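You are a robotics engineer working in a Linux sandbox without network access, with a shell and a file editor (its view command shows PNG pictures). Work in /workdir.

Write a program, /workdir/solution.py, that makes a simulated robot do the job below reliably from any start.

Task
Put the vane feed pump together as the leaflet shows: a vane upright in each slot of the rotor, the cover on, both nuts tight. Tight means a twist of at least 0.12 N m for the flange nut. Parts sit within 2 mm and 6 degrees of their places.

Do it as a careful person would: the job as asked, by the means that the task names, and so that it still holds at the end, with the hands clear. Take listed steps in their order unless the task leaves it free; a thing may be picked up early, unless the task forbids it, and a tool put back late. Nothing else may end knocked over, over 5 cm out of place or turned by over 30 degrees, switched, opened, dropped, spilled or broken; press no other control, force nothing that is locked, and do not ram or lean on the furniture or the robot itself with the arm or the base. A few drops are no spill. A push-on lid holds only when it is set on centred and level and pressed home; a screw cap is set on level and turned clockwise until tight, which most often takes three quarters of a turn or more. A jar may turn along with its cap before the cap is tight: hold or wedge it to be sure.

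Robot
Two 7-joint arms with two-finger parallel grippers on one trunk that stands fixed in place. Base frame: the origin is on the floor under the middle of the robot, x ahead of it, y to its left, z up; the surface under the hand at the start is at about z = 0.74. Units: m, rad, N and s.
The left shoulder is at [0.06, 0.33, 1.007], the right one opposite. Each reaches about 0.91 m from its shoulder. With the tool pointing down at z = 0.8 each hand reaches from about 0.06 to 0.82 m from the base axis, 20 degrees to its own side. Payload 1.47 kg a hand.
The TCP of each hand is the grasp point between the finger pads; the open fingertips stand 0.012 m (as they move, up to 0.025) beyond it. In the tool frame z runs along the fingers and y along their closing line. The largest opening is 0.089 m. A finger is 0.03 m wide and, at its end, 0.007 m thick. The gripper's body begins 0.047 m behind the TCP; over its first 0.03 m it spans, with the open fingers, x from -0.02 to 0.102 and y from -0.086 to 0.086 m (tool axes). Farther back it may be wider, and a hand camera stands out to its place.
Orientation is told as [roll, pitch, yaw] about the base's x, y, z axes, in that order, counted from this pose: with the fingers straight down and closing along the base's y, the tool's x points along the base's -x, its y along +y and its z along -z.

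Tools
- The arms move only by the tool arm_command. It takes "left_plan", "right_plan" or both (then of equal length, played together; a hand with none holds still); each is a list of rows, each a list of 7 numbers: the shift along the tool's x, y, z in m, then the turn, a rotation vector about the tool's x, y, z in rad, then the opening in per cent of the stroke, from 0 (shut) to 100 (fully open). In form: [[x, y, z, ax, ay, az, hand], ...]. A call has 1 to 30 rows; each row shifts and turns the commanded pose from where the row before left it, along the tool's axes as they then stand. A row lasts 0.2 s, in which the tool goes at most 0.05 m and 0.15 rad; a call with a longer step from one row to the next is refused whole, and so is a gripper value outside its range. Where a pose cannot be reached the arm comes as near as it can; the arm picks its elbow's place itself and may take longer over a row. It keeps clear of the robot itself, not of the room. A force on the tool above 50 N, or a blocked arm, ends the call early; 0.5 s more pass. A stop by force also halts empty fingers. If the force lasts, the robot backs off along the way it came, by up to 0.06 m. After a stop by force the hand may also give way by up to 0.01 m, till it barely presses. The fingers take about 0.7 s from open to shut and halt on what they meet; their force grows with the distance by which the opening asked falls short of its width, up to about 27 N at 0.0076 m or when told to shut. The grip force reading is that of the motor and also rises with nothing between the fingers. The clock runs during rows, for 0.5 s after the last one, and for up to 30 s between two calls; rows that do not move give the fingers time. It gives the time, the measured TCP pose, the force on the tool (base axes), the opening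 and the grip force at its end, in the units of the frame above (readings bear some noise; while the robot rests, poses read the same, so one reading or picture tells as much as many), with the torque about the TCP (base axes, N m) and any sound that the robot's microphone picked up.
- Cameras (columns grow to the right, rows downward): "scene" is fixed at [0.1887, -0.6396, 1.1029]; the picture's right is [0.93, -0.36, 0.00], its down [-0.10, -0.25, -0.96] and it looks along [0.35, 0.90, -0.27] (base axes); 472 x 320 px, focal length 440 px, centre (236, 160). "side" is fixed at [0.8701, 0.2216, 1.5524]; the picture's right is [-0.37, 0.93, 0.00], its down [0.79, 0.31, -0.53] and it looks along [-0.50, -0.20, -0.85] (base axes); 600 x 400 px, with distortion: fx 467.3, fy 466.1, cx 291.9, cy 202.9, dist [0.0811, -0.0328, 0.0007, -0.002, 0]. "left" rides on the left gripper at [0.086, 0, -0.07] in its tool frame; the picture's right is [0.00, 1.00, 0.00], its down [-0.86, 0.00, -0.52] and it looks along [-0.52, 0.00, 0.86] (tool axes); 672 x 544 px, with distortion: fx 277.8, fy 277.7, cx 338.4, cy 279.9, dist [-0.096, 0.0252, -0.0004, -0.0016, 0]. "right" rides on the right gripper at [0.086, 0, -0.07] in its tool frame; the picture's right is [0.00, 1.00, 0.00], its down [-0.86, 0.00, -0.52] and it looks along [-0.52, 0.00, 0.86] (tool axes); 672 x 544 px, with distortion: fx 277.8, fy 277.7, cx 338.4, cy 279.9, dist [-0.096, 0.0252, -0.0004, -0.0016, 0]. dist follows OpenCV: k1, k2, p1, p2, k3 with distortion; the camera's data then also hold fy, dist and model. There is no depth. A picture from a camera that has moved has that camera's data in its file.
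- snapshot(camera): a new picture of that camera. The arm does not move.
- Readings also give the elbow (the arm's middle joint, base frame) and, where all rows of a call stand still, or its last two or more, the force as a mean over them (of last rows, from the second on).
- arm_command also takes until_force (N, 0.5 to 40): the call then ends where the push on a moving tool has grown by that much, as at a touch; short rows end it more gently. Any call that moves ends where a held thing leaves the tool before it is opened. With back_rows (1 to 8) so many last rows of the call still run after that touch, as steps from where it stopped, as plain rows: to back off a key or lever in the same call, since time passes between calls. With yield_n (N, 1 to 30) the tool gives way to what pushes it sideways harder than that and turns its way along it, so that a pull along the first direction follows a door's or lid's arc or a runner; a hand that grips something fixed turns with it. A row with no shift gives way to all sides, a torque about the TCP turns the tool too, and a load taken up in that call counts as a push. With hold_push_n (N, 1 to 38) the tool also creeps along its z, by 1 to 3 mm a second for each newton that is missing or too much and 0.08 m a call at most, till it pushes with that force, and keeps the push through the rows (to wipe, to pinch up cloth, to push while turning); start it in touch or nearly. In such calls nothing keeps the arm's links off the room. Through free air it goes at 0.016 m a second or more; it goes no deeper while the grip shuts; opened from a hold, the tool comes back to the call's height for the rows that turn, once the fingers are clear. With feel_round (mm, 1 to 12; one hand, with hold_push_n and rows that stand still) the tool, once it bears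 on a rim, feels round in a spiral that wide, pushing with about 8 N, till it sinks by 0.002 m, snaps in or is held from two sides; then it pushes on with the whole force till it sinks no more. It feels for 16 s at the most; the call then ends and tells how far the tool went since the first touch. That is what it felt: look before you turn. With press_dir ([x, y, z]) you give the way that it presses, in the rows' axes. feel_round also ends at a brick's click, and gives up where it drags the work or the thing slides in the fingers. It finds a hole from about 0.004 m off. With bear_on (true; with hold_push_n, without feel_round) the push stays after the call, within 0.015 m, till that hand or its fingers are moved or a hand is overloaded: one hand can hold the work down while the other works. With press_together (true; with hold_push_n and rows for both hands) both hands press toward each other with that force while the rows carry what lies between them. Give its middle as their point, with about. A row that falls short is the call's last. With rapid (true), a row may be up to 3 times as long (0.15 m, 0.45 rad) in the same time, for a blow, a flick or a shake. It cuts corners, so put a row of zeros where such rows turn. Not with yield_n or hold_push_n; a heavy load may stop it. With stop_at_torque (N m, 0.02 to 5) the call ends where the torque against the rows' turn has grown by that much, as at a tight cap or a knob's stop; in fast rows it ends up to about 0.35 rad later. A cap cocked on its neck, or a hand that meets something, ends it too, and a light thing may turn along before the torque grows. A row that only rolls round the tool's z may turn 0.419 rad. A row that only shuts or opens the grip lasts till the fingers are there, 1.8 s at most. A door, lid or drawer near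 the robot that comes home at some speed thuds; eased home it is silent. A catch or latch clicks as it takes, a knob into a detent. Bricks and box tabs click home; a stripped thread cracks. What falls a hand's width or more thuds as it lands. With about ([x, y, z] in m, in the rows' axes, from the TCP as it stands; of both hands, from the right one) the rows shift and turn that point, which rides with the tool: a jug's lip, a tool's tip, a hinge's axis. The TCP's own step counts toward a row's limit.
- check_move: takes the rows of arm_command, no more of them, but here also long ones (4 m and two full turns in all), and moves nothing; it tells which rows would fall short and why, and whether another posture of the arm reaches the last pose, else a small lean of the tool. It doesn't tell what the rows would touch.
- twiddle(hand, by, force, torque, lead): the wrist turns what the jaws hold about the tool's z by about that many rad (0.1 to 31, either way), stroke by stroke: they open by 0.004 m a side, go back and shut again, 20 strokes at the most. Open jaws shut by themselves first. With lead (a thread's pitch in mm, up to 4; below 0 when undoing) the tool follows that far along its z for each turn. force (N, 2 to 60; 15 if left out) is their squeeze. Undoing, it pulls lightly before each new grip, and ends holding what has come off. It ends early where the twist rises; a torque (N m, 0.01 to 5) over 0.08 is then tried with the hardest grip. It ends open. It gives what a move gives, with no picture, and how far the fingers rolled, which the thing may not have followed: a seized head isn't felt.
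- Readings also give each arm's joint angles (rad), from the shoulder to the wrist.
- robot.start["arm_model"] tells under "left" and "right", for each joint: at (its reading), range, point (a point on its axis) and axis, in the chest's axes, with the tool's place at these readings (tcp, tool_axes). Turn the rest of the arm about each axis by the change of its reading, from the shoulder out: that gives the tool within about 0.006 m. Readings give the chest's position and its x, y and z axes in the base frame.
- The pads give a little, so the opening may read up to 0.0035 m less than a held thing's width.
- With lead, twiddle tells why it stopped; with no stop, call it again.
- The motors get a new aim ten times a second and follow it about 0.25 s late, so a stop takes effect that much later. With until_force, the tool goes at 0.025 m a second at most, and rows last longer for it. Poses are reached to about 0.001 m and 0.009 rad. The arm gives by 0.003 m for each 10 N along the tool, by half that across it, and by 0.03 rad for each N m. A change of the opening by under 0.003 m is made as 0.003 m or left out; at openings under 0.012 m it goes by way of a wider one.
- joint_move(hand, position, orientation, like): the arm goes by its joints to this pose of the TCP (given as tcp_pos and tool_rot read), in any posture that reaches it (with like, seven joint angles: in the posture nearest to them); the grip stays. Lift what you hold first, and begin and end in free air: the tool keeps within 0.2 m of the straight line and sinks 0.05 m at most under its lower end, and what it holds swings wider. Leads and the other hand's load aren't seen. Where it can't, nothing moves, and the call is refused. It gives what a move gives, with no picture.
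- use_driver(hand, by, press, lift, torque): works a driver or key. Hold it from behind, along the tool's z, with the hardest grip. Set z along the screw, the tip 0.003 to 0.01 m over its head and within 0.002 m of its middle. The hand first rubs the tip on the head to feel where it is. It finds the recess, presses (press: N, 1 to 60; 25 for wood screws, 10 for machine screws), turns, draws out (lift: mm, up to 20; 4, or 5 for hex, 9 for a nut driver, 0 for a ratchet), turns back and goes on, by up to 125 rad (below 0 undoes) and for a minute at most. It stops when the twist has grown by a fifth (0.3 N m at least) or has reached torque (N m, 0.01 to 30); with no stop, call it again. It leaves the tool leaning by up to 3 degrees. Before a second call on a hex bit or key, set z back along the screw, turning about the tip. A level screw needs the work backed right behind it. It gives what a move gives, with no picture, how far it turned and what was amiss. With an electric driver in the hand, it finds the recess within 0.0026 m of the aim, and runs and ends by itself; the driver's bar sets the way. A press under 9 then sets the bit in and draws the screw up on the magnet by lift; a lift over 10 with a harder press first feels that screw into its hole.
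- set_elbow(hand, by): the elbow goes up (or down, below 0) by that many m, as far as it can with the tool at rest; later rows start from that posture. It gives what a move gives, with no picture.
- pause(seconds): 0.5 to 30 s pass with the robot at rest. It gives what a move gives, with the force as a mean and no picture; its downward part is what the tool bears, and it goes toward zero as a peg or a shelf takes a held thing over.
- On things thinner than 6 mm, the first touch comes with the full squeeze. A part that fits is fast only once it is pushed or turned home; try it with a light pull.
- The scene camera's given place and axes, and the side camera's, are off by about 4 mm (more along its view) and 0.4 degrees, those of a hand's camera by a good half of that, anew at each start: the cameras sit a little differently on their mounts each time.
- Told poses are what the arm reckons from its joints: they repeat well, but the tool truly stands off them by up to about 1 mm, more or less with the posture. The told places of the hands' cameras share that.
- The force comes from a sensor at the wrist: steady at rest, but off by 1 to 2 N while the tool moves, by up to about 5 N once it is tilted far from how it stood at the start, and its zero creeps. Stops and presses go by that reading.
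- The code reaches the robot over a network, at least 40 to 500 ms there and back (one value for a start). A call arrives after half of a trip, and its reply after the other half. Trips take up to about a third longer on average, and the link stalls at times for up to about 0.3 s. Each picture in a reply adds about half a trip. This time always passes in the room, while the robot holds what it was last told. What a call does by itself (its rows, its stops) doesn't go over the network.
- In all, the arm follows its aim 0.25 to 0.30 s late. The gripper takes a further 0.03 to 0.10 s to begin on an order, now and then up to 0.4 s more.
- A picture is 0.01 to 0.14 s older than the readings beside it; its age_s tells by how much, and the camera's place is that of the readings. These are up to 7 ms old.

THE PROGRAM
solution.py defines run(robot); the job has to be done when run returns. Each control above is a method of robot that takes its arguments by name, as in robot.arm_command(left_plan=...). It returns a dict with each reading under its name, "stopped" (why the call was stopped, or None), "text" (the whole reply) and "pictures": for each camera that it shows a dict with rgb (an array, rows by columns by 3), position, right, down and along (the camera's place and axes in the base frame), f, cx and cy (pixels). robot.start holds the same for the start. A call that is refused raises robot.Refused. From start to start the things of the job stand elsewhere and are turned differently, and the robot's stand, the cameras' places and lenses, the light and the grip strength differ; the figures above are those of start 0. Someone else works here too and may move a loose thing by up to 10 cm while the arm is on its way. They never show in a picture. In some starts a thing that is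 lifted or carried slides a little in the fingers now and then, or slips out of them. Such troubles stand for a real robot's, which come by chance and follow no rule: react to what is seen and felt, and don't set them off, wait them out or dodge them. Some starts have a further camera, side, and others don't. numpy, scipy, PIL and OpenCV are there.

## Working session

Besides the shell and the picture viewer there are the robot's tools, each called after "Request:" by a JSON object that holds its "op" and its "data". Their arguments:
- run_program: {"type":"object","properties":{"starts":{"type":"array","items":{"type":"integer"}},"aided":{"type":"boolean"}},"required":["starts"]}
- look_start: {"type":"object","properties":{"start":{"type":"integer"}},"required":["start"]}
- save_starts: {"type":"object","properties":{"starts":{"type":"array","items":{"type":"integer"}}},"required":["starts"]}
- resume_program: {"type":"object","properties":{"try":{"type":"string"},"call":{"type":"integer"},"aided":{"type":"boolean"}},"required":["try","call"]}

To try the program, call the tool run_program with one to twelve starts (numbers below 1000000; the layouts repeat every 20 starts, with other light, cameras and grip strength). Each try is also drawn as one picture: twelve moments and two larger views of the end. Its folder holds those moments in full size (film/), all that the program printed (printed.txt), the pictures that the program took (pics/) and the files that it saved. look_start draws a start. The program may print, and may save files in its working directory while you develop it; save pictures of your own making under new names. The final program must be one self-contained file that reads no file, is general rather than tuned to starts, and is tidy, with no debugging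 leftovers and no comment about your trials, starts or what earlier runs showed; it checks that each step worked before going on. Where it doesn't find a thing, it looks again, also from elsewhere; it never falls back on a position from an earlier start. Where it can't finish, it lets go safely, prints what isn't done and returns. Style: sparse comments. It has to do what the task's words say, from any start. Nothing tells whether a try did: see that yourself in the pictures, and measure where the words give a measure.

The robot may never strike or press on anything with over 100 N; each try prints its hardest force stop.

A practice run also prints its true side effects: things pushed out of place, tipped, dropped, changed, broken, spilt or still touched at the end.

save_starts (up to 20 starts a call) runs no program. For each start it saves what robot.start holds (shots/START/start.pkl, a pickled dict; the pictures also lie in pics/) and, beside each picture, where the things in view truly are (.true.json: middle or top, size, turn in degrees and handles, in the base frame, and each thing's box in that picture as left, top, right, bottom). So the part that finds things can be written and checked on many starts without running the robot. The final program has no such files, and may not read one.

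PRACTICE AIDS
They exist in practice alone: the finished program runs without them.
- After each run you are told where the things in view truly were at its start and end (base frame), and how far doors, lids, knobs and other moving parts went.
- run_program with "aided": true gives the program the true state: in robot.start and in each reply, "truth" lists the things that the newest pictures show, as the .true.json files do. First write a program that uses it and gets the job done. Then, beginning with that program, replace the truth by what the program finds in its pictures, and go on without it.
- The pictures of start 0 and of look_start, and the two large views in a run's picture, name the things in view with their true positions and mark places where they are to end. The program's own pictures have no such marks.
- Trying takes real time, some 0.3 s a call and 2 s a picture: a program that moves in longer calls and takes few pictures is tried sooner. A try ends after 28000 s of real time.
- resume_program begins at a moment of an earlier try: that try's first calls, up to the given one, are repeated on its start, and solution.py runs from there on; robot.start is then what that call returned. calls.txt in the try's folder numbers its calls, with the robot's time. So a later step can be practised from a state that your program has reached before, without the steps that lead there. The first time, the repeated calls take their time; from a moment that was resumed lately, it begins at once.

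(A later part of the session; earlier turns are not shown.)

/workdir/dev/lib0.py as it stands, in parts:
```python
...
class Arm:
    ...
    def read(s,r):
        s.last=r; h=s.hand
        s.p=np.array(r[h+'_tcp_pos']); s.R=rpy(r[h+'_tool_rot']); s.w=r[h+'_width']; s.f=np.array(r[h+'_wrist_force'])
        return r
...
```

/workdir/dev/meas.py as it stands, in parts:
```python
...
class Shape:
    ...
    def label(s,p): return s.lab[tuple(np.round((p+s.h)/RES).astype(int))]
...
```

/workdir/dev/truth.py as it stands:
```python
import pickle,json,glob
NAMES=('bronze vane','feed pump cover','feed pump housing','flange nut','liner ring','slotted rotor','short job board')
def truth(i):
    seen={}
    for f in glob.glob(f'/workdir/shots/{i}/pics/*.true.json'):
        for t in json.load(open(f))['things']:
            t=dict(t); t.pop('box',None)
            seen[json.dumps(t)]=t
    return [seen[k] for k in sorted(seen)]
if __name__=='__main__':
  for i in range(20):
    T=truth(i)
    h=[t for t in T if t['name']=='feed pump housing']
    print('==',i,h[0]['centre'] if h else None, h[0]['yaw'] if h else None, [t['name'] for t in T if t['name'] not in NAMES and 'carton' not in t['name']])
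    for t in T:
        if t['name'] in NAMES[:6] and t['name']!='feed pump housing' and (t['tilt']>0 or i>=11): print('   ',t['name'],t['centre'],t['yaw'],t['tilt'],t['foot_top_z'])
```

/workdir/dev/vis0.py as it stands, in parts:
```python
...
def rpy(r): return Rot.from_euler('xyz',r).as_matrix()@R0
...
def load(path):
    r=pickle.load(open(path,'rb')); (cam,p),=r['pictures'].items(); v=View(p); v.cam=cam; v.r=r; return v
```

```bash
cd /workdir/dev; python3 -c "
from vis0 import *
import re
np.set_printoptions(precision=1,suppress=True,linewidth=200)
N=Rot.from_rotvec([0,-0.5425,0]).as_matrix()@np.array([[0,-1,0],[1,0,0],[0,0,1.]])
L=open('../runs/003_start0/printed.txt').read().split('\n')
names=[f'hr{i}' for i in range(9)]+[f'cr{i}' for i in range(6)]+[f'hl{i}' for i in range(8)]+[f'{n}{i}' for n in ('ring','nut','rotor') for i in range(4)]
for n,l in zip(names,L):
    b=re.findall(r'\[([^\]]*)\]',l); p=np.array(b[1].split(),float); R=rpy(eval(b[2]))
    v=load(f'../runs/003_start0/{n}.pkl'); Rc=v.R@N.T
    print(n,Rc.T@(v.c-p)*1000,'world',(v.c-Rc@[0.0857,0,-0.07]-p)*1000,Rot.from_matrix(R.T@Rc).as_rotvec()*1000)
"
```

```text
hr0 [ 85.3   0.  -70. ] world [ 0.4  0.  -0. ] [-0.5  0.1 -0.5]
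hr1 [ 85.8   0.1 -69.8] world [-0.2 -0.  -0.2] [-1.3 -0.5 -1.3]
hr2 [ 85.3   0.  -69.9] world [ 0.3 -0.2 -0.1] [ 1.1 -0.6 -1. ]
hr3 [ 85.2   0.1 -70.4] world [ 0.1 -0.5  0.4] [ 0.8 -0.9  0.9]
hr4 [ 85.5   0.1 -70.1] world [ 0.1 -0.2  0.1] [-0.3 -0.8 -0.4]
hr5 [ 85.5  -0.2 -70. ] world [-0.1 -0.3  0.1] [ 0.5 -0.6  0.1]
hr6 [ 85.6  -0.1 -69.9] world [ 0.1 -0.1 -0. ] [ 0.6 -1.  -0.2]
hr7 [ 85.9  -0.2 -70. ] world [-0.2 -0.2 -0.1] [ 0.8  0.6 -0.4]
hr8 [ 85.3  -0.2 -70.2] world [ 0.4 -0.2  0.2] [ 0.3 -1.8 -1.3]
cr0 [ 85.5  -0.6 -70.1] world [ 0.2 -0.6  0.1] [-0.1 -0.3  0.2]
cr1 [ 85.6  -0.1 -70. ] world [ 0.1 -0.1  0. ] [-0.5 -0.4 -0.5]
cr2 [ 85.7   0.2 -69.9] world [ 0.   0.2 -0.1] [ 1.3  0.2 -0.2]
cr3 [ 85.6  -0.3 -69.9] world [ 0.1 -0.3 -0.1] [ 0.9  0.1 -0.7]
cr4 [ 85.3   0.  -69.9] world [ 0.2 -0.4 -0.1] [ 1.1  0.  -0. ]
cr5 [ 85.5   0.3 -70.3] world [ 0.  -0.3  0.3] [-0.2 -2.5 -0.9]
hl0 [ 85.6  -0.9 -69.6] world [ 0.1 -0.9 -0.4] [ 0.4 -0.5  1. ]
hl1 [ 85.3  -1.3 -69.1] world [-0.2 -1.3 -0.9] [ 1.2 -0.9 -0.8]
hl2 [ 86.2  -0.9 -69.2] world [ 0.3 -1.  -0.8] [ 0.2 -0.7  0.9]
hl3 [ 86.9  -0.3 -69.2] world [ 0.3 -1.2 -0.8] [-1.2  0.2 -0.3]
hl4 [ 86.6   0.  -69.3] world [-0.  -0.9 -0.7] [ 0.3 -1.1 -0.2]
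hl5 [ 86.4  -1.  -69.5] world [ 0.4 -1.  -0.8] [ 0.  -0.6  0.2]
hl6 [ 85.9  -1.1 -69.4] world [ 0.1 -1.1 -0.7] [0.1 0.9 0.1]
hl7 [ 85.4  -1.1 -69.1] world [ 0.3 -1.1 -0.9] [ 0.5 -0.6  0.4]
ring0 [ 85.7  -1.2 -69.3] world [ 0.  -1.2 -0.7] [ 1.3 -1.7  0.2]
ring1 [ 85.6  -1.2 -69.5] world [ 0.1 -1.2 -0.5] [ 1.   0.3 -0.1]
ring2 [ 85.9  -1.2 -69.6] world [-0.  -1.2 -0.5] [-0.3 -0.  -0.4]
ring3 [ 85.   -1.  -69.1] world [ 0.3 -1.2 -0.9] [ 1.  -1.3 -1.2]
nut0 [ 85.5  -1.1 -69.4] world [ 0.2 -1.1 -0.6] [1.  0.1 0.3]
nut1 [ 85.1  -1.2 -69.1] world [ 0.6 -1.2 -0.9] [ 1.  -0.  -0.6]
nut2 [ 85.9  -0.7 -69. ] world [ 0.2 -0.7 -1. ] [ 0.5 -0.2 -0.2]
nut3 [ 85.3  -0.5 -69.2] world [ 0.2 -0.6 -0.8] [ 0.3  0.  -0.4]
rotor0 [ 85.6  -1.3 -69.1] world [ 0.1 -1.3 -0.9] [ 0.5 -1.5  0.1]
rotor1 [ 85.7  -1.  -69.6] world [ 0.  -1.  -0.4] [ 1.   0.5 -1.2]
rotor2 [ 86.1  -1.  -69.2] world [-0.  -1.  -0.9] [ 0.6  0.8 -0.4]
rotor3 [ 85.2  -1.1 -69.2] world [ 0.  -1.2 -0.8] [ 0.5 -0.   0.2]
```

```bash
cd /workdir/dev; mkdir -p src; cat > src/10_geometry.py <<'E'
"""Assemble the vane feed pump: liner ring, rotor, four vanes, cover and two flange nuts."""
import itertools
import math

import cv2
import numpy as np
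from scipy import ndimage
from scipy.spatial.transform import Rotation

MM = 1e-3
PI = math.pi
UP = np.array([0.0, 0.0, 1.0])
TOOL_DOWN = np.diag([-1.0, 1.0, -1.0])
TABLE_Z = 0.74
BOARD_Z = TABLE_Z + 12 * MM
HOUSING_Z = BOARD_Z + 58 * MM
STROKE = 88.8 * MM


class Trouble(Exception):
    """A step cannot be finished."""


# ---------------------------------------------------------------- geometry

def turn(x=0.0, y=0.0, z=0.0):
    return Rotation.from_rotvec([x, y, z]).as_matrix()


def rotvec(rot):
    return Rotation.from_matrix(rot).as_rotvec()


def unit(v):
    return v / np.maximum(np.linalg.norm(v, axis=-1, keepdims=True), 1e-12)


def swing(a, b):
    """Rotation vector of the shortest turn from unit vector a to unit vector b."""
    axis = np.cross(a, b)
    return unit(axis) * math.atan2(np.linalg.norm(axis), a @ b)


def apart(a, b):
    return math.hypot(a[0] - b[0], a[1] - b[1])


class Pose:
    def __init__(self, pos=(0.0, 0.0, 0.0), rot=np.eye(3)):
        self.pos = np.array(pos, float)
        self.rot = np.array(rot, float)

    def __matmul__(self, other):
        if isinstance(other, Pose):
            return Pose(self.pos + self.rot @ other.pos, self.rot @ other.rot)
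        return np.asarray(other) @ self.rot.T + self.pos

    def inv(self):
        return Pose(-self.rot.T @ self.pos, self.rot.T)

    def moved(self, x=0.0, y=0.0, z=0.0):
        return Pose(self.pos + (x, y, z), self.rot)

    def along(self, x=0.0, y=0.0, z=0.0):
        return Pose(self @ (x, y, z), self.rot)

    def turned(self, x=0.0, y=0.0, z=0.0):
        return Pose(self.pos, self.rot @ turn(x, y, z))

    @property
    def tilt(self):
        return math.acos(np.clip(self.rot[2, 2], -1, 1))


def pointing_down(pos, yaw):
    return Pose(pos, turn(z=yaw) @ TOOL_DOWN)


E
cat > src/20_models.py <<'E'
# ---------------------------------------------------------------- models (outlines in mm)

def circle(r, x=0.0, y=0.0):
    a = np.linspace(0, 2 * PI, 64, endpoint=False)
    return np.c_[x + r * np.cos(a), y + r * np.sin(a)]


def rect(w, h, x=0.0, y=0.0):
    return np.array([[-w, -h], [w, -h], [w, h], [-w, h]]) / 2 + (x, y)


def hexagon(flats):
    a = np.arange(6) * PI / 3
    return flats / math.sqrt(3) * np.c_[np.cos(a), np.sin(a)]


class Shape:
    """A solid painted as layers (outline, bottom, top); a layer without height is a hole."""

    def __init__(self, layers, step, cell=0.2, lowest_edge=-99.0):
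        self.cell = cell
        self.half = max(np.abs(outline).max() for outline, _, _ in layers) + 2
        self.label = np.zeros((int(2 * self.half / cell) + 1,) * 2, np.uint8)
        for i, (outline, _, _) in enumerate(layers, 1):
            corners = np.round((outline[:, ::-1] + self.half) / cell * 16).astype(np.int32)
            cv2.fillPoly(self.label, [corners], i, shift=4)
        spans = [(np.inf, -np.inf)] + [(lo, hi) if hi > lo else (np.inf, -np.inf) for _, lo, hi in layers]
        self.bottoms, self.tops = np.array(spans).T
        self.bottom = ndimage.maximum_filter(self.bottoms[self.label], 4)
        self.top = ndimage.minimum_filter(self.tops[self.label], 4)
        edges = np.array([e for i, layer in enumerate(layers, 1) for e in self.edges(i, layer[0], step)])
        edges = edges[edges[:, 2] >= lowest_edge]
        self.points, self.tangents = edges[:, :3] * MM, edges[:, 3:]
        self.slabs = [np.array([(*p, z) for z in (lo, hi) for p in outline]) * MM
                      for outline, lo, hi in layers if hi > lo]
        self.corners = np.vstack(self.slabs)
        self.radius = np.linalg.norm(self.corners, axis=1).max()

    def index(self, xy):
        ij = np.clip(np.round((xy + self.half) / self.cell).astype(int), 0, len(self.label) - 1)
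        return ij[..., 0], ij[..., 1]

    def edges(self, layer, outline, step):
        sides = np.roll(outline, -1, 0) - outline
        lengths = np.linalg.norm(sides, axis=1)
        ends = np.cumsum(lengths)
        angular = len(outline) < 12
        for s in np.arange(step / 2, ends[-1], step):
            k = np.searchsorted(ends, s)
            run = s - ends[k] + lengths[k]
            if angular and min(run, lengths[k] - run) < 0.7:
                continue
            t = sides[k] / lengths[k]
            p = outline[k] + run * t
            pair = [self.label[self.index(p + d * self.cell * np.array([t[1], -t[0]]))] for d in (-2, 2)]
            if layer not in pair:
                continue
            heights = list(self.tops[pair]) if self.tops[pair[0]] != self.tops[pair[1]] else []
            if self.bottoms[pair[0]] != self.bottoms[pair[1]]:
                heights.append(self.bottoms[pair].min())
            yield from ((*p, z, *t, 0) for z in heights if np.isfinite(z))
        for p in outline if angular and np.isfinite(self.tops[layer]) else ():
            out = unit(p - outline.mean(0)) * 3 * self.cell
            if self.label[self.index(p - out)] == layer:
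                foot = max(self.bottoms[layer], self.tops[self.label[self.index(p + out)]])
                yield from ((*p, z, 0, 0, 1) for z in np.arange(foot + 1, self.tops[layer] - 0.7, step))

    def blocks(self, points, eye):
        """Which points are hidden from the eye by this solid; all in its own frame."""
        steps = np.r_[np.arange(0.8, 10, 0.7), np.arange(10, 40, 1.5), np.arange(40, 130, 3.0)]
        ray = points[:, None] / MM + unit(eye - points)[:, None] * steps[:, None]
        ij = self.index(ray[..., :2])
        return ((ray[..., 2] < self.top[ij] - 0.1) & (ray[..., 2] > self.bottom[ij] + 0.1)).any(1)


STUD_Y, STUD_TOP = 43.1 * MM, 28 * MM
SHAFT_X, SHAFT_TOP = 2.4 * MM, 6 * MM
BORE_DEPTH = 8 * MM
STACK = 18 * MM
SLOT_MIDDLE = 14.2 * MM
EAR, NUT_HEIGHT = 10 * MM, 12 * MM

WEB = np.array([(-11.5, -39), (11.5, -39), (16.5, -30), (16.5, 30), (11.5, 39), (-11.5, 39), (-16.5, 30), (-16.5, -30)])
SLOTS = [rect(13, 6.7, 14.6), rect(13, 6.7, -14.6), rect(6.7, 13, 0, 14.6), rect(6.7, 13, 0, -14.6)]

BOARD = Shape([(rect(220, 420), -12, 0)], step=6, cell=1.0, lowest_edge=-0.5)
PLATE = Shape([(rect(110, 140), -58, -44.5)], step=4, cell=0.5, lowest_edge=-45)
HOUSING = Shape([(WEB, -22, 0), (circle(12.5, 0, 43.1), -22, 0), (circle(12.5, 0, -43.1), -22, 0),
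                 (circle(34), -22, 0), (circle(27.4), -22, -8.1), (rect(10, 10, 2.4), -22, 5.8),
                 (circle(3.3, 0, 43.1), -22, 28), (circle(3.3, 0, -43.1), -22, 28)], step=1.8, lowest_edge=-10)
RING = Shape([(circle(27), -8.3, 8.3), (circle(22.9), 0, 0)], step=2)
ROTOR = Shape([(circle(19.1), -9, 9), (rect(10.5, 10.5), 0, 0)] + [(slot, 0, 0) for slot in SLOTS], step=1.2)
VANE = Shape([(rect(11, 6), -9, 9)], step=0.9)
COVER = Shape([(WEB, 0, 9.8), (circle(12.5, 0, 43.1), 0, 9.8), (circle(12.5, 0, -43.1), 0, 9.8),
               (circle(4.8, 0, 43.1), 0, 0), (circle(4.8, 0, -43.1), 0, 0), (circle(33.9), 0, 14.3),
               (hexagon(21), 0, 28.3), (circle(6.7), 0, 36.5), (circle(4.2), 0, 28.3)], step=1.8)
NUT = Shape([(circle(9), -6, -4), (hexagon(13.5), -6, 6), (circle(4.2), 0, 0)], step=0.9)


class Body:
    def __init__(self, shape, pose, support=0.0):
        self.shape, self.pose, self.support = shape, pose, support

    @property
    def pos(self):
        return self.pose.pos


def fingertip(width):
    """How far the fingertips stand beyond the TCP; the fingers swing on links."""
    return math.sqrt((55 * MM) ** 2 - (width / 2 - 8.9 * MM) ** 2) - 30 * MM


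def hand_boxes(narrow, wide):
    """Boxes (x0, x1, y0, y1, z0, z1) round the hand while it opens from narrow to wide."""
    a, b = narrow / MM / 2, wide / MM / 2
    t = max(fingertip(narrow), fingertip(wide)) / MM
    finger = [(-16, 16, a, b + 6.7, t - 40, t), (-8.5, 8.5, a + 6, b + 13, t - 45, t - 7),
              (-16, 16, min(a + 3, 14), b + 17, t - 75, t - 37), (-9, 9, a + 15, b + 32, t - 75, t - 46),
              (-9, 9, a + 30, b + 48, t - 90, t - 55)]
    mirrored = [(x0, x1, -y1, -y0, z0, z1) for x0, x1, y0, y1, z0, z1 in finger]
    body = [(-22, 30, -52, 52, -70, -40), (-37, 37, -52, 52, -150, -62), (-62, -30, -25, 25, -135, -72),
            (68, 104, -20, 20, -95, -47), (-48, 48, -48, 48, -290, -150)]
    return np.array([box for pair in zip(finger, mirrored) for box in pair] + body) * MM


def pad_edges():
    """Outline of the wide open pads as the hand camera sees it: points and tangents in the tool frame."""
    y, t = STROKE / MM / 2, fingertip(STROKE) / MM
    lines = [((16, y + 6.6, t - 34), (16, y + 6.6, t - 14)), ((-11, y, t - 0.6), (11, y, t - 0.6)),
             ((-15, y, t - 32), (-15, y, t - 6))]
    ends = np.array([np.array(line) * (1, side, 1) for line in lines for side in (1, -1)]) * MM
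    points = np.vstack([np.linspace(a, b, 20) for a, b in ends])
    return points, np.repeat(unit(ends[:, 1] - ends[:, 0]), 20, axis=0)


E
cat > src/30_vision.py <<'E'
# ---------------------------------------------------------------- pictures

CAMERA = Pose((85.7 * MM, 0, -70 * MM), turn(y=-0.5425) @ turn(z=PI / 2))


def sample(image, uv, mode=cv2.INTER_LINEAR):
    flat = np.ascontiguousarray(uv, np.float32).reshape(-1, 2)
    padded = np.zeros((-(-len(flat) // 512) * 512, 2), np.float32)
    padded[:len(flat)] = flat
    values = cv2.remap(image, padded.reshape(-1, 512, 2), None, mode)
    return values.reshape(len(padded), -1)[:len(flat)].reshape(uv.shape[:-1] + image.shape[2:])


class View:
    """A hand camera's picture, placed by the TCP reading and the arm's calibrated camera mount."""

    def __init__(self, picture, arm):
        self.arm = arm
        axes = np.array([picture["right"], picture["down"], picture["along"]], float).T
        self.tool = Pose(arm.pose.pos, Rotation.from_matrix(axes).as_matrix() @ CAMERA.rot.T)
        self.focal = np.array([picture["f"], picture.get("fy", picture["f"])])
        self.centre = np.array([picture["cx"], picture["cy"]]) - 0.5
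        self.dist = np.array(picture.get("dist", np.zeros(5)), float)
        self.image = np.asarray(picture["rgb"], np.float32)
        self.clear = self.past_fingers(arm.width)
        self.tensor = None

    @property
    def camera(self):
        return self.tool @ self.arm.mount

    def project(self, points):
        camera = self.camera
        q = (points - camera.pos) @ camera.rot
        depth = np.maximum(q[..., 2], 1e-3)
        x, y = np.clip(q[..., 0] / depth, -2, 2), np.clip(q[..., 1] / depth, -2, 2)
        k1, k2, p1, p2, k3 = self.dist
        r = x * x + y * y
        gain = 1 + r * (k1 + r * (k2 + r * k3))
        bent = [x * gain + 2 * p1 * x * y + p2 * (r + 2 * x * x), y * gain + p1 * (r + 2 * y * y) + 2 * p2 * x * y]
        return np.stack(bent, -1) * self.focal + self.centre

    def past_fingers(self, width):
        clear = np.zeros(self.image.shape[:2], np.uint8)
        clear[4:-54, 4:-4] = 1
        for box in hand_boxes(width, width)[:10]:
            corners = np.array(list(itertools.product(*box.reshape(3, 2))))
            hull = cv2.convexHull(self.project(self.tool @ corners).astype(np.float32))
            cv2.fillConvexPoly(clear, np.round(hull).astype(np.int32), 0)
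        return cv2.erode(clear, np.ones((5, 5), np.uint8))

    def sees(self, points, bodies=()):
        seen = sample(self.clear, self.project(points), cv2.INTER_NEAREST) > 0
        eye = self.camera.pos
        rays = unit(points - eye)
        for body in bodies:
            near = seen & (np.linalg.norm(np.cross(rays, body.pos - eye), axis=-1) < body.shape.radius + MM)
            if near.any():
                local = body.pose.inv()
                seen[near] = ~body.shape.blocks(local @ points[near], local @ eye)
        return seen

    def outline(self, points, tangents):
        """Pixels and unit normals of edge points."""
        uv = self.project(points)
        run = unit(self.project(points + tangents * MM) - uv)
        return uv, np.c_[run[:, 1], -run[:, 0]]

    def contrast(self, uv, normals):
        """0 to 1: how clearly an edge runs across the normals at these pixels."""
        if self.tensor is None:
            soft = cv2.GaussianBlur(np.log(self.image + 25), (0, 0), 0.8)
            gx, gy = (cv2.Sobel(soft, cv2.CV_32F, *order) / 8 for order in ((1, 0), (0, 1)))
            self.tensor = np.dstack([(gx * gx).sum(2), (gx * gy).sum(2), (gy * gy).sum(2)])
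        xx, xy, yy = np.moveaxis(sample(self.tensor, uv), -1, 0)
        nx, ny = normals[..., 0], normals[..., 1]
        across = nx * nx * xx + 2 * nx * ny * xy + ny * ny * yy
        excess = np.maximum(across - 3 * (xx + yy - across), 0)
        return np.sqrt(excess / (xx + yy + 0.06 ** 2))

    def edge_offsets(self, uv, normals, reach):
        """Distance along each normal to the likeliest edge, in pixels, and its weight."""
        steps = np.arange(-reach - 1.5, reach + 1.6, 0.5)
        line = uv[:, None] + normals[:, None] * steps[:, None]
        beside = (normals[:, ::-1] * (1, -1))[:, None]
        profile = sum(sample(self.image, line + k * beside, cv2.INTER_CUBIC) for k in (-1, 0, 1)) / 3
        slope = ndimage.gaussian_filter1d(np.linalg.norm(profile[:, 2:] - profile[:, :-2], axis=2), 0.8, axis=1)
        before, here, after, steps = slope[:, :-2], slope[:, 1:-1], slope[:, 2:], steps[2:-2]
        merit = ((here >= after) & (here > before)) * np.sqrt(here) * np.exp(-(steps / reach) ** 2)
        best = np.arange(len(uv)), merit.argmax(1)
        fraction = (before - after)[best] / np.minimum((before - 2 * here + after)[best], -1e-6) / 2
        weight = (merit[best] > 0) * np.clip((here[best] - 2.5) / 8, 0, 1)
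        return steps[best[1]] + np.clip(fraction, -1, 1) / 2, weight


def align(pose, edges, reaches, slack):
    """Move a pose until its edges lie on those in the pictures.

    edges(pose) yields (view, points, tangents) in the pose's frame; slack is how far the pose is
    expected to be off along and about its own axes. Returns the pose and the share of edges that match.
    """
    start, stiffness, share = pose, (1.0 / np.asarray(slack, float)) ** 2, 0.0
    for reach in reaches:
        found = []
        for view, points, tangents in edges(pose):
            uv, normals = view.outline(pose @ points, tangents @ pose.rot.T)
            offsets, weights = view.edge_offsets(uv, normals, reach)
            pull = np.stack([((view.project(pose @ (points + e * 1e-4)) - uv) * normals).sum(1) / 1e-4
                             for e in np.eye(3)], 1)
            found.append(np.c_[pull, np.cross(points, pull), offsets, weights])
        if sum(map(len, found)) < 12:
            return pose, 0.0
        found = np.vstack(found)
        jacobian, offsets, weights = found[:, :6], found[:, 6], found[:, 7]
        drift = start.inv() @ pose
        drift, step = np.r_[drift.pos, rotvec(drift.rot)], np.zeros(6)
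        for scale in (reach, reach / 2, reach / 3, reach / 4, reach / 4):
            w = weights / (1 + ((offsets - jacobian @ step) / scale) ** 2)
            step = np.linalg.solve(jacobian.T @ (jacobian * w[:, None]) + np.diag(stiffness),
                                   jacobian.T @ (w * offsets) - stiffness * drift)
        pose = pose @ Pose(step[:3], turn(*step[3:]))
        share = np.mean(weights * (np.abs(offsets - jacobian @ step) < 0.8))
    return pose, share


def visible_edges(shapes, pose, views, others):
    own = [Body(shape, pose) for shape in shapes]
    for view, shape in itertools.product(views, shapes):
        seen = view.sees(pose @ shape.points, own + list(others))
        if seen.any():
            yield view, shape.points[seen], shape.tangents[seen]


def refine(shape, pose, views, others=(), slack=(5 * MM,) * 3 + (0.2,) * 3, reaches=(4, 3, 2, 1.5)):
    shapes = [HOUSING, PLATE] if shape is HOUSING else [shape]
    pose, share = align(pose, lambda p: visible_edges(shapes, p, views, others), reaches, slack)
    return Body(shape, pose, share)


def search(shape, poses, shifts, views, others=()):
    """Try every pose at every shift; returns (score, pose) for each pose, the best first."""
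    results = []
    for pose in poses:
        total, count = np.zeros(len(shifts)), 0
        for view, points, tangents in visible_edges([shape], pose, views, others):
            thin = max(1, len(points) // 70)
            uv, normals = view.outline(pose @ points[::thin], tangents[::thin] @ pose.rot.T)
            slide = view.project(pose.pos + shifts) - view.project(pose.pos)
            total += view.contrast(uv + slide[:, None], normals).sum(1)
            count += len(uv)
        results.append((total.max() / (count + 10), pose.moved(*shifts[total.argmax()])))
    return sorted(results, key=lambda result: -result[0])


def lattice(radius, step, heights=(0.0,)):
    a = np.arange(-radius, radius + step / 2, step)
    return np.array([(x, y, z) for x in a for y in a for z in heights if math.hypot(x, y) <= radius * 1.05])


class Grid:
    """The work area seen from above."""

    def __init__(self, cell):
        self.cell, self.origin = cell, np.array([0.15, -0.55])
        self.size = (round(0.75 / cell), round(1.1 / cell))

    def points(self, z):
        ij = np.moveaxis(np.indices(self.size), 0, -1)
        return np.dstack([self.origin + ij * self.cell, np.full(self.size, z)])

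    def index(self, points):
        ij = np.round((points[..., :2] - self.origin) / self.cell).astype(int)
        return np.clip(ij[..., 0], 0, self.size[0] - 1), np.clip(ij[..., 1], 0, self.size[1] - 1)

    def paint(self, image, points, value):
        hull = cv2.convexHull(((points[:, :2] - self.origin) / self.cell)[:, ::-1].astype(np.float32))
        cv2.fillConvexPoly(image, np.round(hull * 16).astype(np.int32), value, shift=4)
        return image

    def peaks(self, score, spacing, floor, most):
        crest = (score == ndimage.maximum_filter(score, int(2 * spacing / self.cell) | 1)) & (score > floor)
        cells = np.argwhere(crest)[np.argsort(-score[crest])[:most]]
        return [self.origin + ij * self.cell for ij in cells]


GRID = Grid(2 * MM)


def circle_scores(view, z, radii):
    """How well level circles of these radii at height z fit round each grid cell."""
    points = GRID.points(z)
    uv = view.project(points)
    seen = sample(view.clear, uv, cv2.INTER_NEAREST)
    score = np.zeros(GRID.size, np.float32)
    angles = np.arange(12) * PI / 12
    for a in angles:
        radial = np.array([math.cos(a), math.sin(a)])
        run = unit(view.project(points + (-radial[1] * MM, radial[0] * MM, 0)) - uv)
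        contrast = view.contrast(uv, run[..., ::-1] * (1, -1)) * seen
        for r in np.r_[radii, -np.array(radii)]:
            score += ndimage.shift(contrast, radial * r / GRID.cell, order=1)
    return score / (2 * len(angles) * len(radii))


LEVEL = (5 * MM,) * 3 + (1e-3, 1e-3, 0.2)


def refine_housing(pose, views, others=(), reaches=(4, 3, 2, 1.5)):
    return refine(HOUSING, pose, views, others, LEVEL, reaches)


def find_housing(views):
    best = Body(HOUSING, Pose())
    for view in views:
        for xy in GRID.peaks(circle_scores(view, HOUSING_Z, (34 * MM, 27.4 * MM)), 20 * MM, 0.2, 3):
            poses = [Pose((*xy, HOUSING_Z), turn(z=a)) for a in np.arange(0, PI, PI / 24)]
            pose = search(HOUSING, poses, lattice(4 * MM, 2 * MM), [view])[0][1]
            for flip in (0, PI):
                body = refine(HOUSING, pose.turned(z=flip), [view], slack=(5 * MM, 5 * MM, MM, 1e-3, 1e-3, 0.2))
                best = max(best, body, key=lambda b: b.support)
    return best


E
cat > src/40_arm.py <<'E'
# ---------------------------------------------------------------- arms

TRAVEL_Z = HOUSING_Z + 95 * MM


class Arm:
    def __init__(self, robot, hand):
        self.robot, self.hand = robot, hand
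        self.side = 1 if hand == "left" else -1
        start = robot.start
        chest = Pose(start["chest position"], np.array(start["chest axes"]).T)
        self.shoulder = chest @ start["arm_model"][hand]["point"][0]
        self.mount = CAMERA
        self.opening = 100.0
        self.read(start)
        self.aim = self.pose

    def read(self, reply):
        rot = Rotation.from_euler("xyz", reply[self.hand + "_tool_rot"]).as_matrix() @ TOOL_DOWN
        self.pose = Pose(reply[self.hand + "_tcp_pos"], rot)
        self.width = reply[self.hand + "_width"]
        self.force = np.array(reply[self.hand + "_wrist_force"])
        self.joints = np.array(reply[self.hand + "_joint angles"])
        self.halted = bool(reply["stopped"]) or "stopped in row" in reply["text"]
        self.text = reply["text"]

    def bearing(self, pos):
        return math.atan2(pos[1] - self.shoulder[1], pos[0] - self.shoulder[0])

    def roll(self, pose, near=PI):
        """The last joint's angle for a pose, roughly: 0 and 2 pi lie at its two stops."""
        level = turn(*-swing(-UP, pose.rot[:, 2])) @ pose.rot @ TOOL_DOWN
        roll = self.side * (math.atan2(level[1, 0], level[0, 0]) - self.bearing(pose.pos))
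        return near + (roll - near + PI) % (2 * PI) - PI

    def upright(self, pos, roll):
        return pointing_down(pos, self.bearing(pos) + self.side * roll)

    def stretch(self, pose):
        """Distance from the shoulder to the wrist."""
        axis = pose.rot[:, 2]
        span = pose.pos - 0.247 * axis - self.shoulder
        return np.linalg.norm(span - 0.076 * unit(span - (span @ axis) * axis))

    def reaches(self, pose):
        margin = 0.25 + 1.5 * min(PI - pose.tilt, 0.6)
        return (self.stretch(pose) < 0.638 and apart(pose.pos, self.shoulder) > 0.24
                and margin < self.roll(pose) < 2 * PI - margin)

    def line(self, start, goal, step, near):
        """Poses from start to goal, turning the way that keeps the last joint off its stops."""
        rolls = np.array([self.roll(start, near), self.roll(goal)])
        yaws = np.array([self.bearing(start.pos), self.bearing(goal.pos)]) + self.side * rolls
        if abs(rotvec(start.rot.T @ goal.rot)).max() < 0.1 and abs(rolls[0] - near) < 1.5 > abs(abs(rolls[1] - PI) - PI) * 10:
            yaws[1] = yaws[0] + (yaws[1] - yaws[0] + PI) % (2 * PI) - PI
        leans = swing(-UP, start.rot[:, 2]), swing(-UP, goal.rot[:, 2])
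        angle = abs(yaws[1] - yaws[0]) + np.linalg.norm(leans[1] - leans[0])
        n = max(1, math.ceil(max(np.linalg.norm(goal.pos - start.pos) / step, angle / 0.145)))
        return [Pose(start.pos + f * (goal.pos - start.pos),
                     turn(*(leans[0] + f * (leans[1] - leans[0]))) @ turn(z=yaws[0] + f * (yaws[1] - yaws[0])) @ TOOL_DOWN)
                for f in np.arange(1, n + 1) / n]

    def path(self, goals, step):
        poses, near = [self.aim], self.joints[6] + PI
        for goal in goals:
            if len(poses) > 1:
                poses.append(poses[-1])
            poses += self.line(poses[-1], goal, step, near)
            near = PI
        return poses

    def rows(self, poses):
        steps = [a.inv() @ b for a, b in zip(poses, poses[1:])]
        return [[*map(float, s.pos), *map(float, rotvec(s.rot)), self.opening] for s in steps]

    def command(self, rows, **options):
        self.read(self.robot.arm_command(**{self.hand + "_plan": rows}, **options))

    def move(self, *goals, step=0.04, rest=0, **options):
        """Go through the goals; False if the move was stopped on the way."""
        poses = self.path(goals, step)
        poses += [poses[-1]] * rest
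        for i in range(0, len(poses) - 1, 30):
            chunk = poses[i:i + 31]
            self.command(self.rows(chunk), **options)
            self.track(chunk[-1])
            if self.halted:
                return False
        return True

    def track(self, aim):
        """Keep the notion of the commanded pose in step with the readings."""
        off = aim.inv() @ self.pose
        self.aim = Pose(self.pose.pos if self.halted or np.linalg.norm(off.pos) > 2.5 * MM else aim.pos,
                        self.pose.rot if np.linalg.norm(rotvec(off.rot)) > 0.02 else aim.rot)

    def travel(self, goal, rest=2):
        height = max(TRAVEL_Z, min(self.aim.pos[2], goal.pos[2]))
        goals = [Pose((*p.pos[:2], height), p.rot) for p in (self.aim, goal) if p.pos[2] < height - 35 * MM]
        return self.move(*goals, goal, rest=rest)

    def grip(self, width):
        self.opening = float(np.clip(100 * width / STROKE, 0, 100))
        self.command([[0.0] * 6 + [self.opening]] * 3)

    def look(self):
        return View(self.robot.snapshot(camera=self.hand)["pictures"][self.hand], self)

    def park(self):
        self.travel(self.upright(self.shoulder + (0.27, 0.03 * self.side, 0.03), 0.8), rest=0)

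    def calibrate(self, views):
        """Find the camera's true mount from where the open pads show in its pictures."""
        points, tangents = pad_edges()
        points, tangents = CAMERA.inv() @ points, tangents @ CAMERA.rot
        fixes = []
        for view in views:
            nominal = view.tool @ CAMERA
            pose, share = align(nominal, lambda _: [(view, points, tangents)], (9, 6, 4, 2, 1.5),
                                (3 * MM, 3 * MM, 5 * MM, 4e-3, 4e-3, 4e-3))
            fix = pose.inv() @ nominal
            if share > 0.7:
                fixes.append(np.r_[fix.pos, rotvec(fix.rot)])
        if fixes:
            fix = np.median(fixes, axis=0)
            self.mount = CAMERA @ Pose(fix[:3], turn(*fix[3:]))
        return bool(fixes)


E
cat > build.py <<'E'
import glob,sys
src=''.join(open(f).read() for f in sorted(glob.glob('/workdir/dev/src/*.py')))
open('/workdir/dev/main.py','w').write(src)
extra=''.join('\n\n'+open(f).read() for f in sys.argv[1:])
open('/workdir/solution.py','w').write(src.rstrip('\n')+'\n'+extra)
E
python3 build.py; cat > t_housing.py <<'E'
from main import *
import pickle,time
from truth import truth
np.set_printoptions(precision=1,suppress=True,linewidth=200)
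class Rb: pass
for i in range(20):
    rb=Rb(); rb.start=pickle.load(open(f'../shots/{i}/start.pkl','rb'))
    arms=[Arm(rb,h) for h in ('left','right')]; V=[View(rb.start['pictures'][a.hand],a) for a in arms]
    t=time.time(); out=[]
    for v in V:
        b=find_housing([v]); out+=[b.pos*1000,round(math.degrees(rotvec(b.pose.rot)[2]),1),round(b.support,2)]
    print(i,*out,[t_['centre'] for t_ in truth(i) if t_['name']=='feed pump housing'],round(time.time()-t,1))
E
python3 t_housing.py
```

```text
0 [543.1  75.7 810.4] -0.2 0.87 [541.8  76.  811.1] 0.2 0.81 [[0.545, 0.075, 0.795]] 1.4
1 [495.3 -25.8 809.7] -0.1 0.84 [493.  -25.4 810.6] 0.1 0.87 [[0.495, -0.025, 0.795]] 1.4
2 [496.2 -24.2 810.5] 0.2 0.88 [494.7 -23.7 809.5] 0.0 0.78 [[0.495, -0.025, 0.795]] 1.4
3 [497.8 -74.8 809.2] -0.1 0.87 [496.6 -76.5 810.9] 0.1 0.92 [[0.495, -0.075, 0.795]] 1.4
4 [443.   21.9 812.2] -0.2 0.83 [446.   25.5 808.5] -0.2 0.83 [[0.445, 0.025, 0.795]] 1.4
5 [547.  -75.9 811.3] 0.2 0.82 [542.9 -70.7 808.9] -0.1 0.85 [] 1.4
6 [593.1  77.6 809.3] -0.4 0.87 [ 431.5 -132.5  809.3] 81.4 0.34 [[0.595, 0.075, 0.795]] 1.4
7 [546.5 -24.8 809.7] 0.3 0.88 [546.8 -27.2 808.4] -0.2 0.77 [[0.545, -0.025, 0.795]] 1.3
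8 [596.3 -22.5 810.2] -0.4 0.87 [594.7 -22.1 809.9] 0.3 0.91 [[0.595, -0.025, 0.795]] 1.3
9 [493.6  23.8 809.7] 0.4 0.89 [494.1  24.3 809.8] 0.0 0.78 [[0.495, 0.025, 0.795]] 1.3
10 [494.2  73.9 807.5] 0.3 0.83 [496.3  73.8 809. ] 0.4 0.79 [[0.495, 0.075, 0.795]] 1.3
11 [443.6  74.  814. ] -0.3 0.8 [445.8  75.4 808.6] -0.4 0.81 [[0.445, 0.075, 0.795]] 1.3
12 [495.7  23.7 811.7] 0.4 0.88 [493.2  21.3 809.9] -0.2 0.66 [[0.495, 0.025, 0.795]] 1.3
13 [495.7  22.6 808.6] 0.1 0.8 [494.8  27.1 808.6] -0.4 0.85 [[0.495, 0.025, 0.795]] 1.3
14 [494.8 -76.3 811. ] 0.1 0.83 [495.6 -76.3 807.9] 0.2 0.84 [] 1.4
15 [446.5 -23.2 809.1] 0.2 0.85 [441.8 -23.9 809.3] -0.1 0.69 [[0.445, -0.025, 0.795]] 1.3
16 [594.6 -23.4 809.9] 0.1 0.78 [ 810.  -206.3  810. ] -30.5 0.4 [[0.595, -0.025, 0.795]] 1.4
17 [545.1  72.7 809.7] -0.1 0.92 [548.7  78.9 811.2] -0.6 0.92 [[0.545, 0.075, 0.795]] 1.3
18 [544.6 126.3 810.5] 0.0 0.83 [545.2 125.  810.1] -0.1 0.81 [[0.545, 0.125, 0.795]] 1.3
19 [546.   73.7 807.5] -0.2 0.87 [543.2  75.2 808.5] -0.0 0.82 [] 1.3
```

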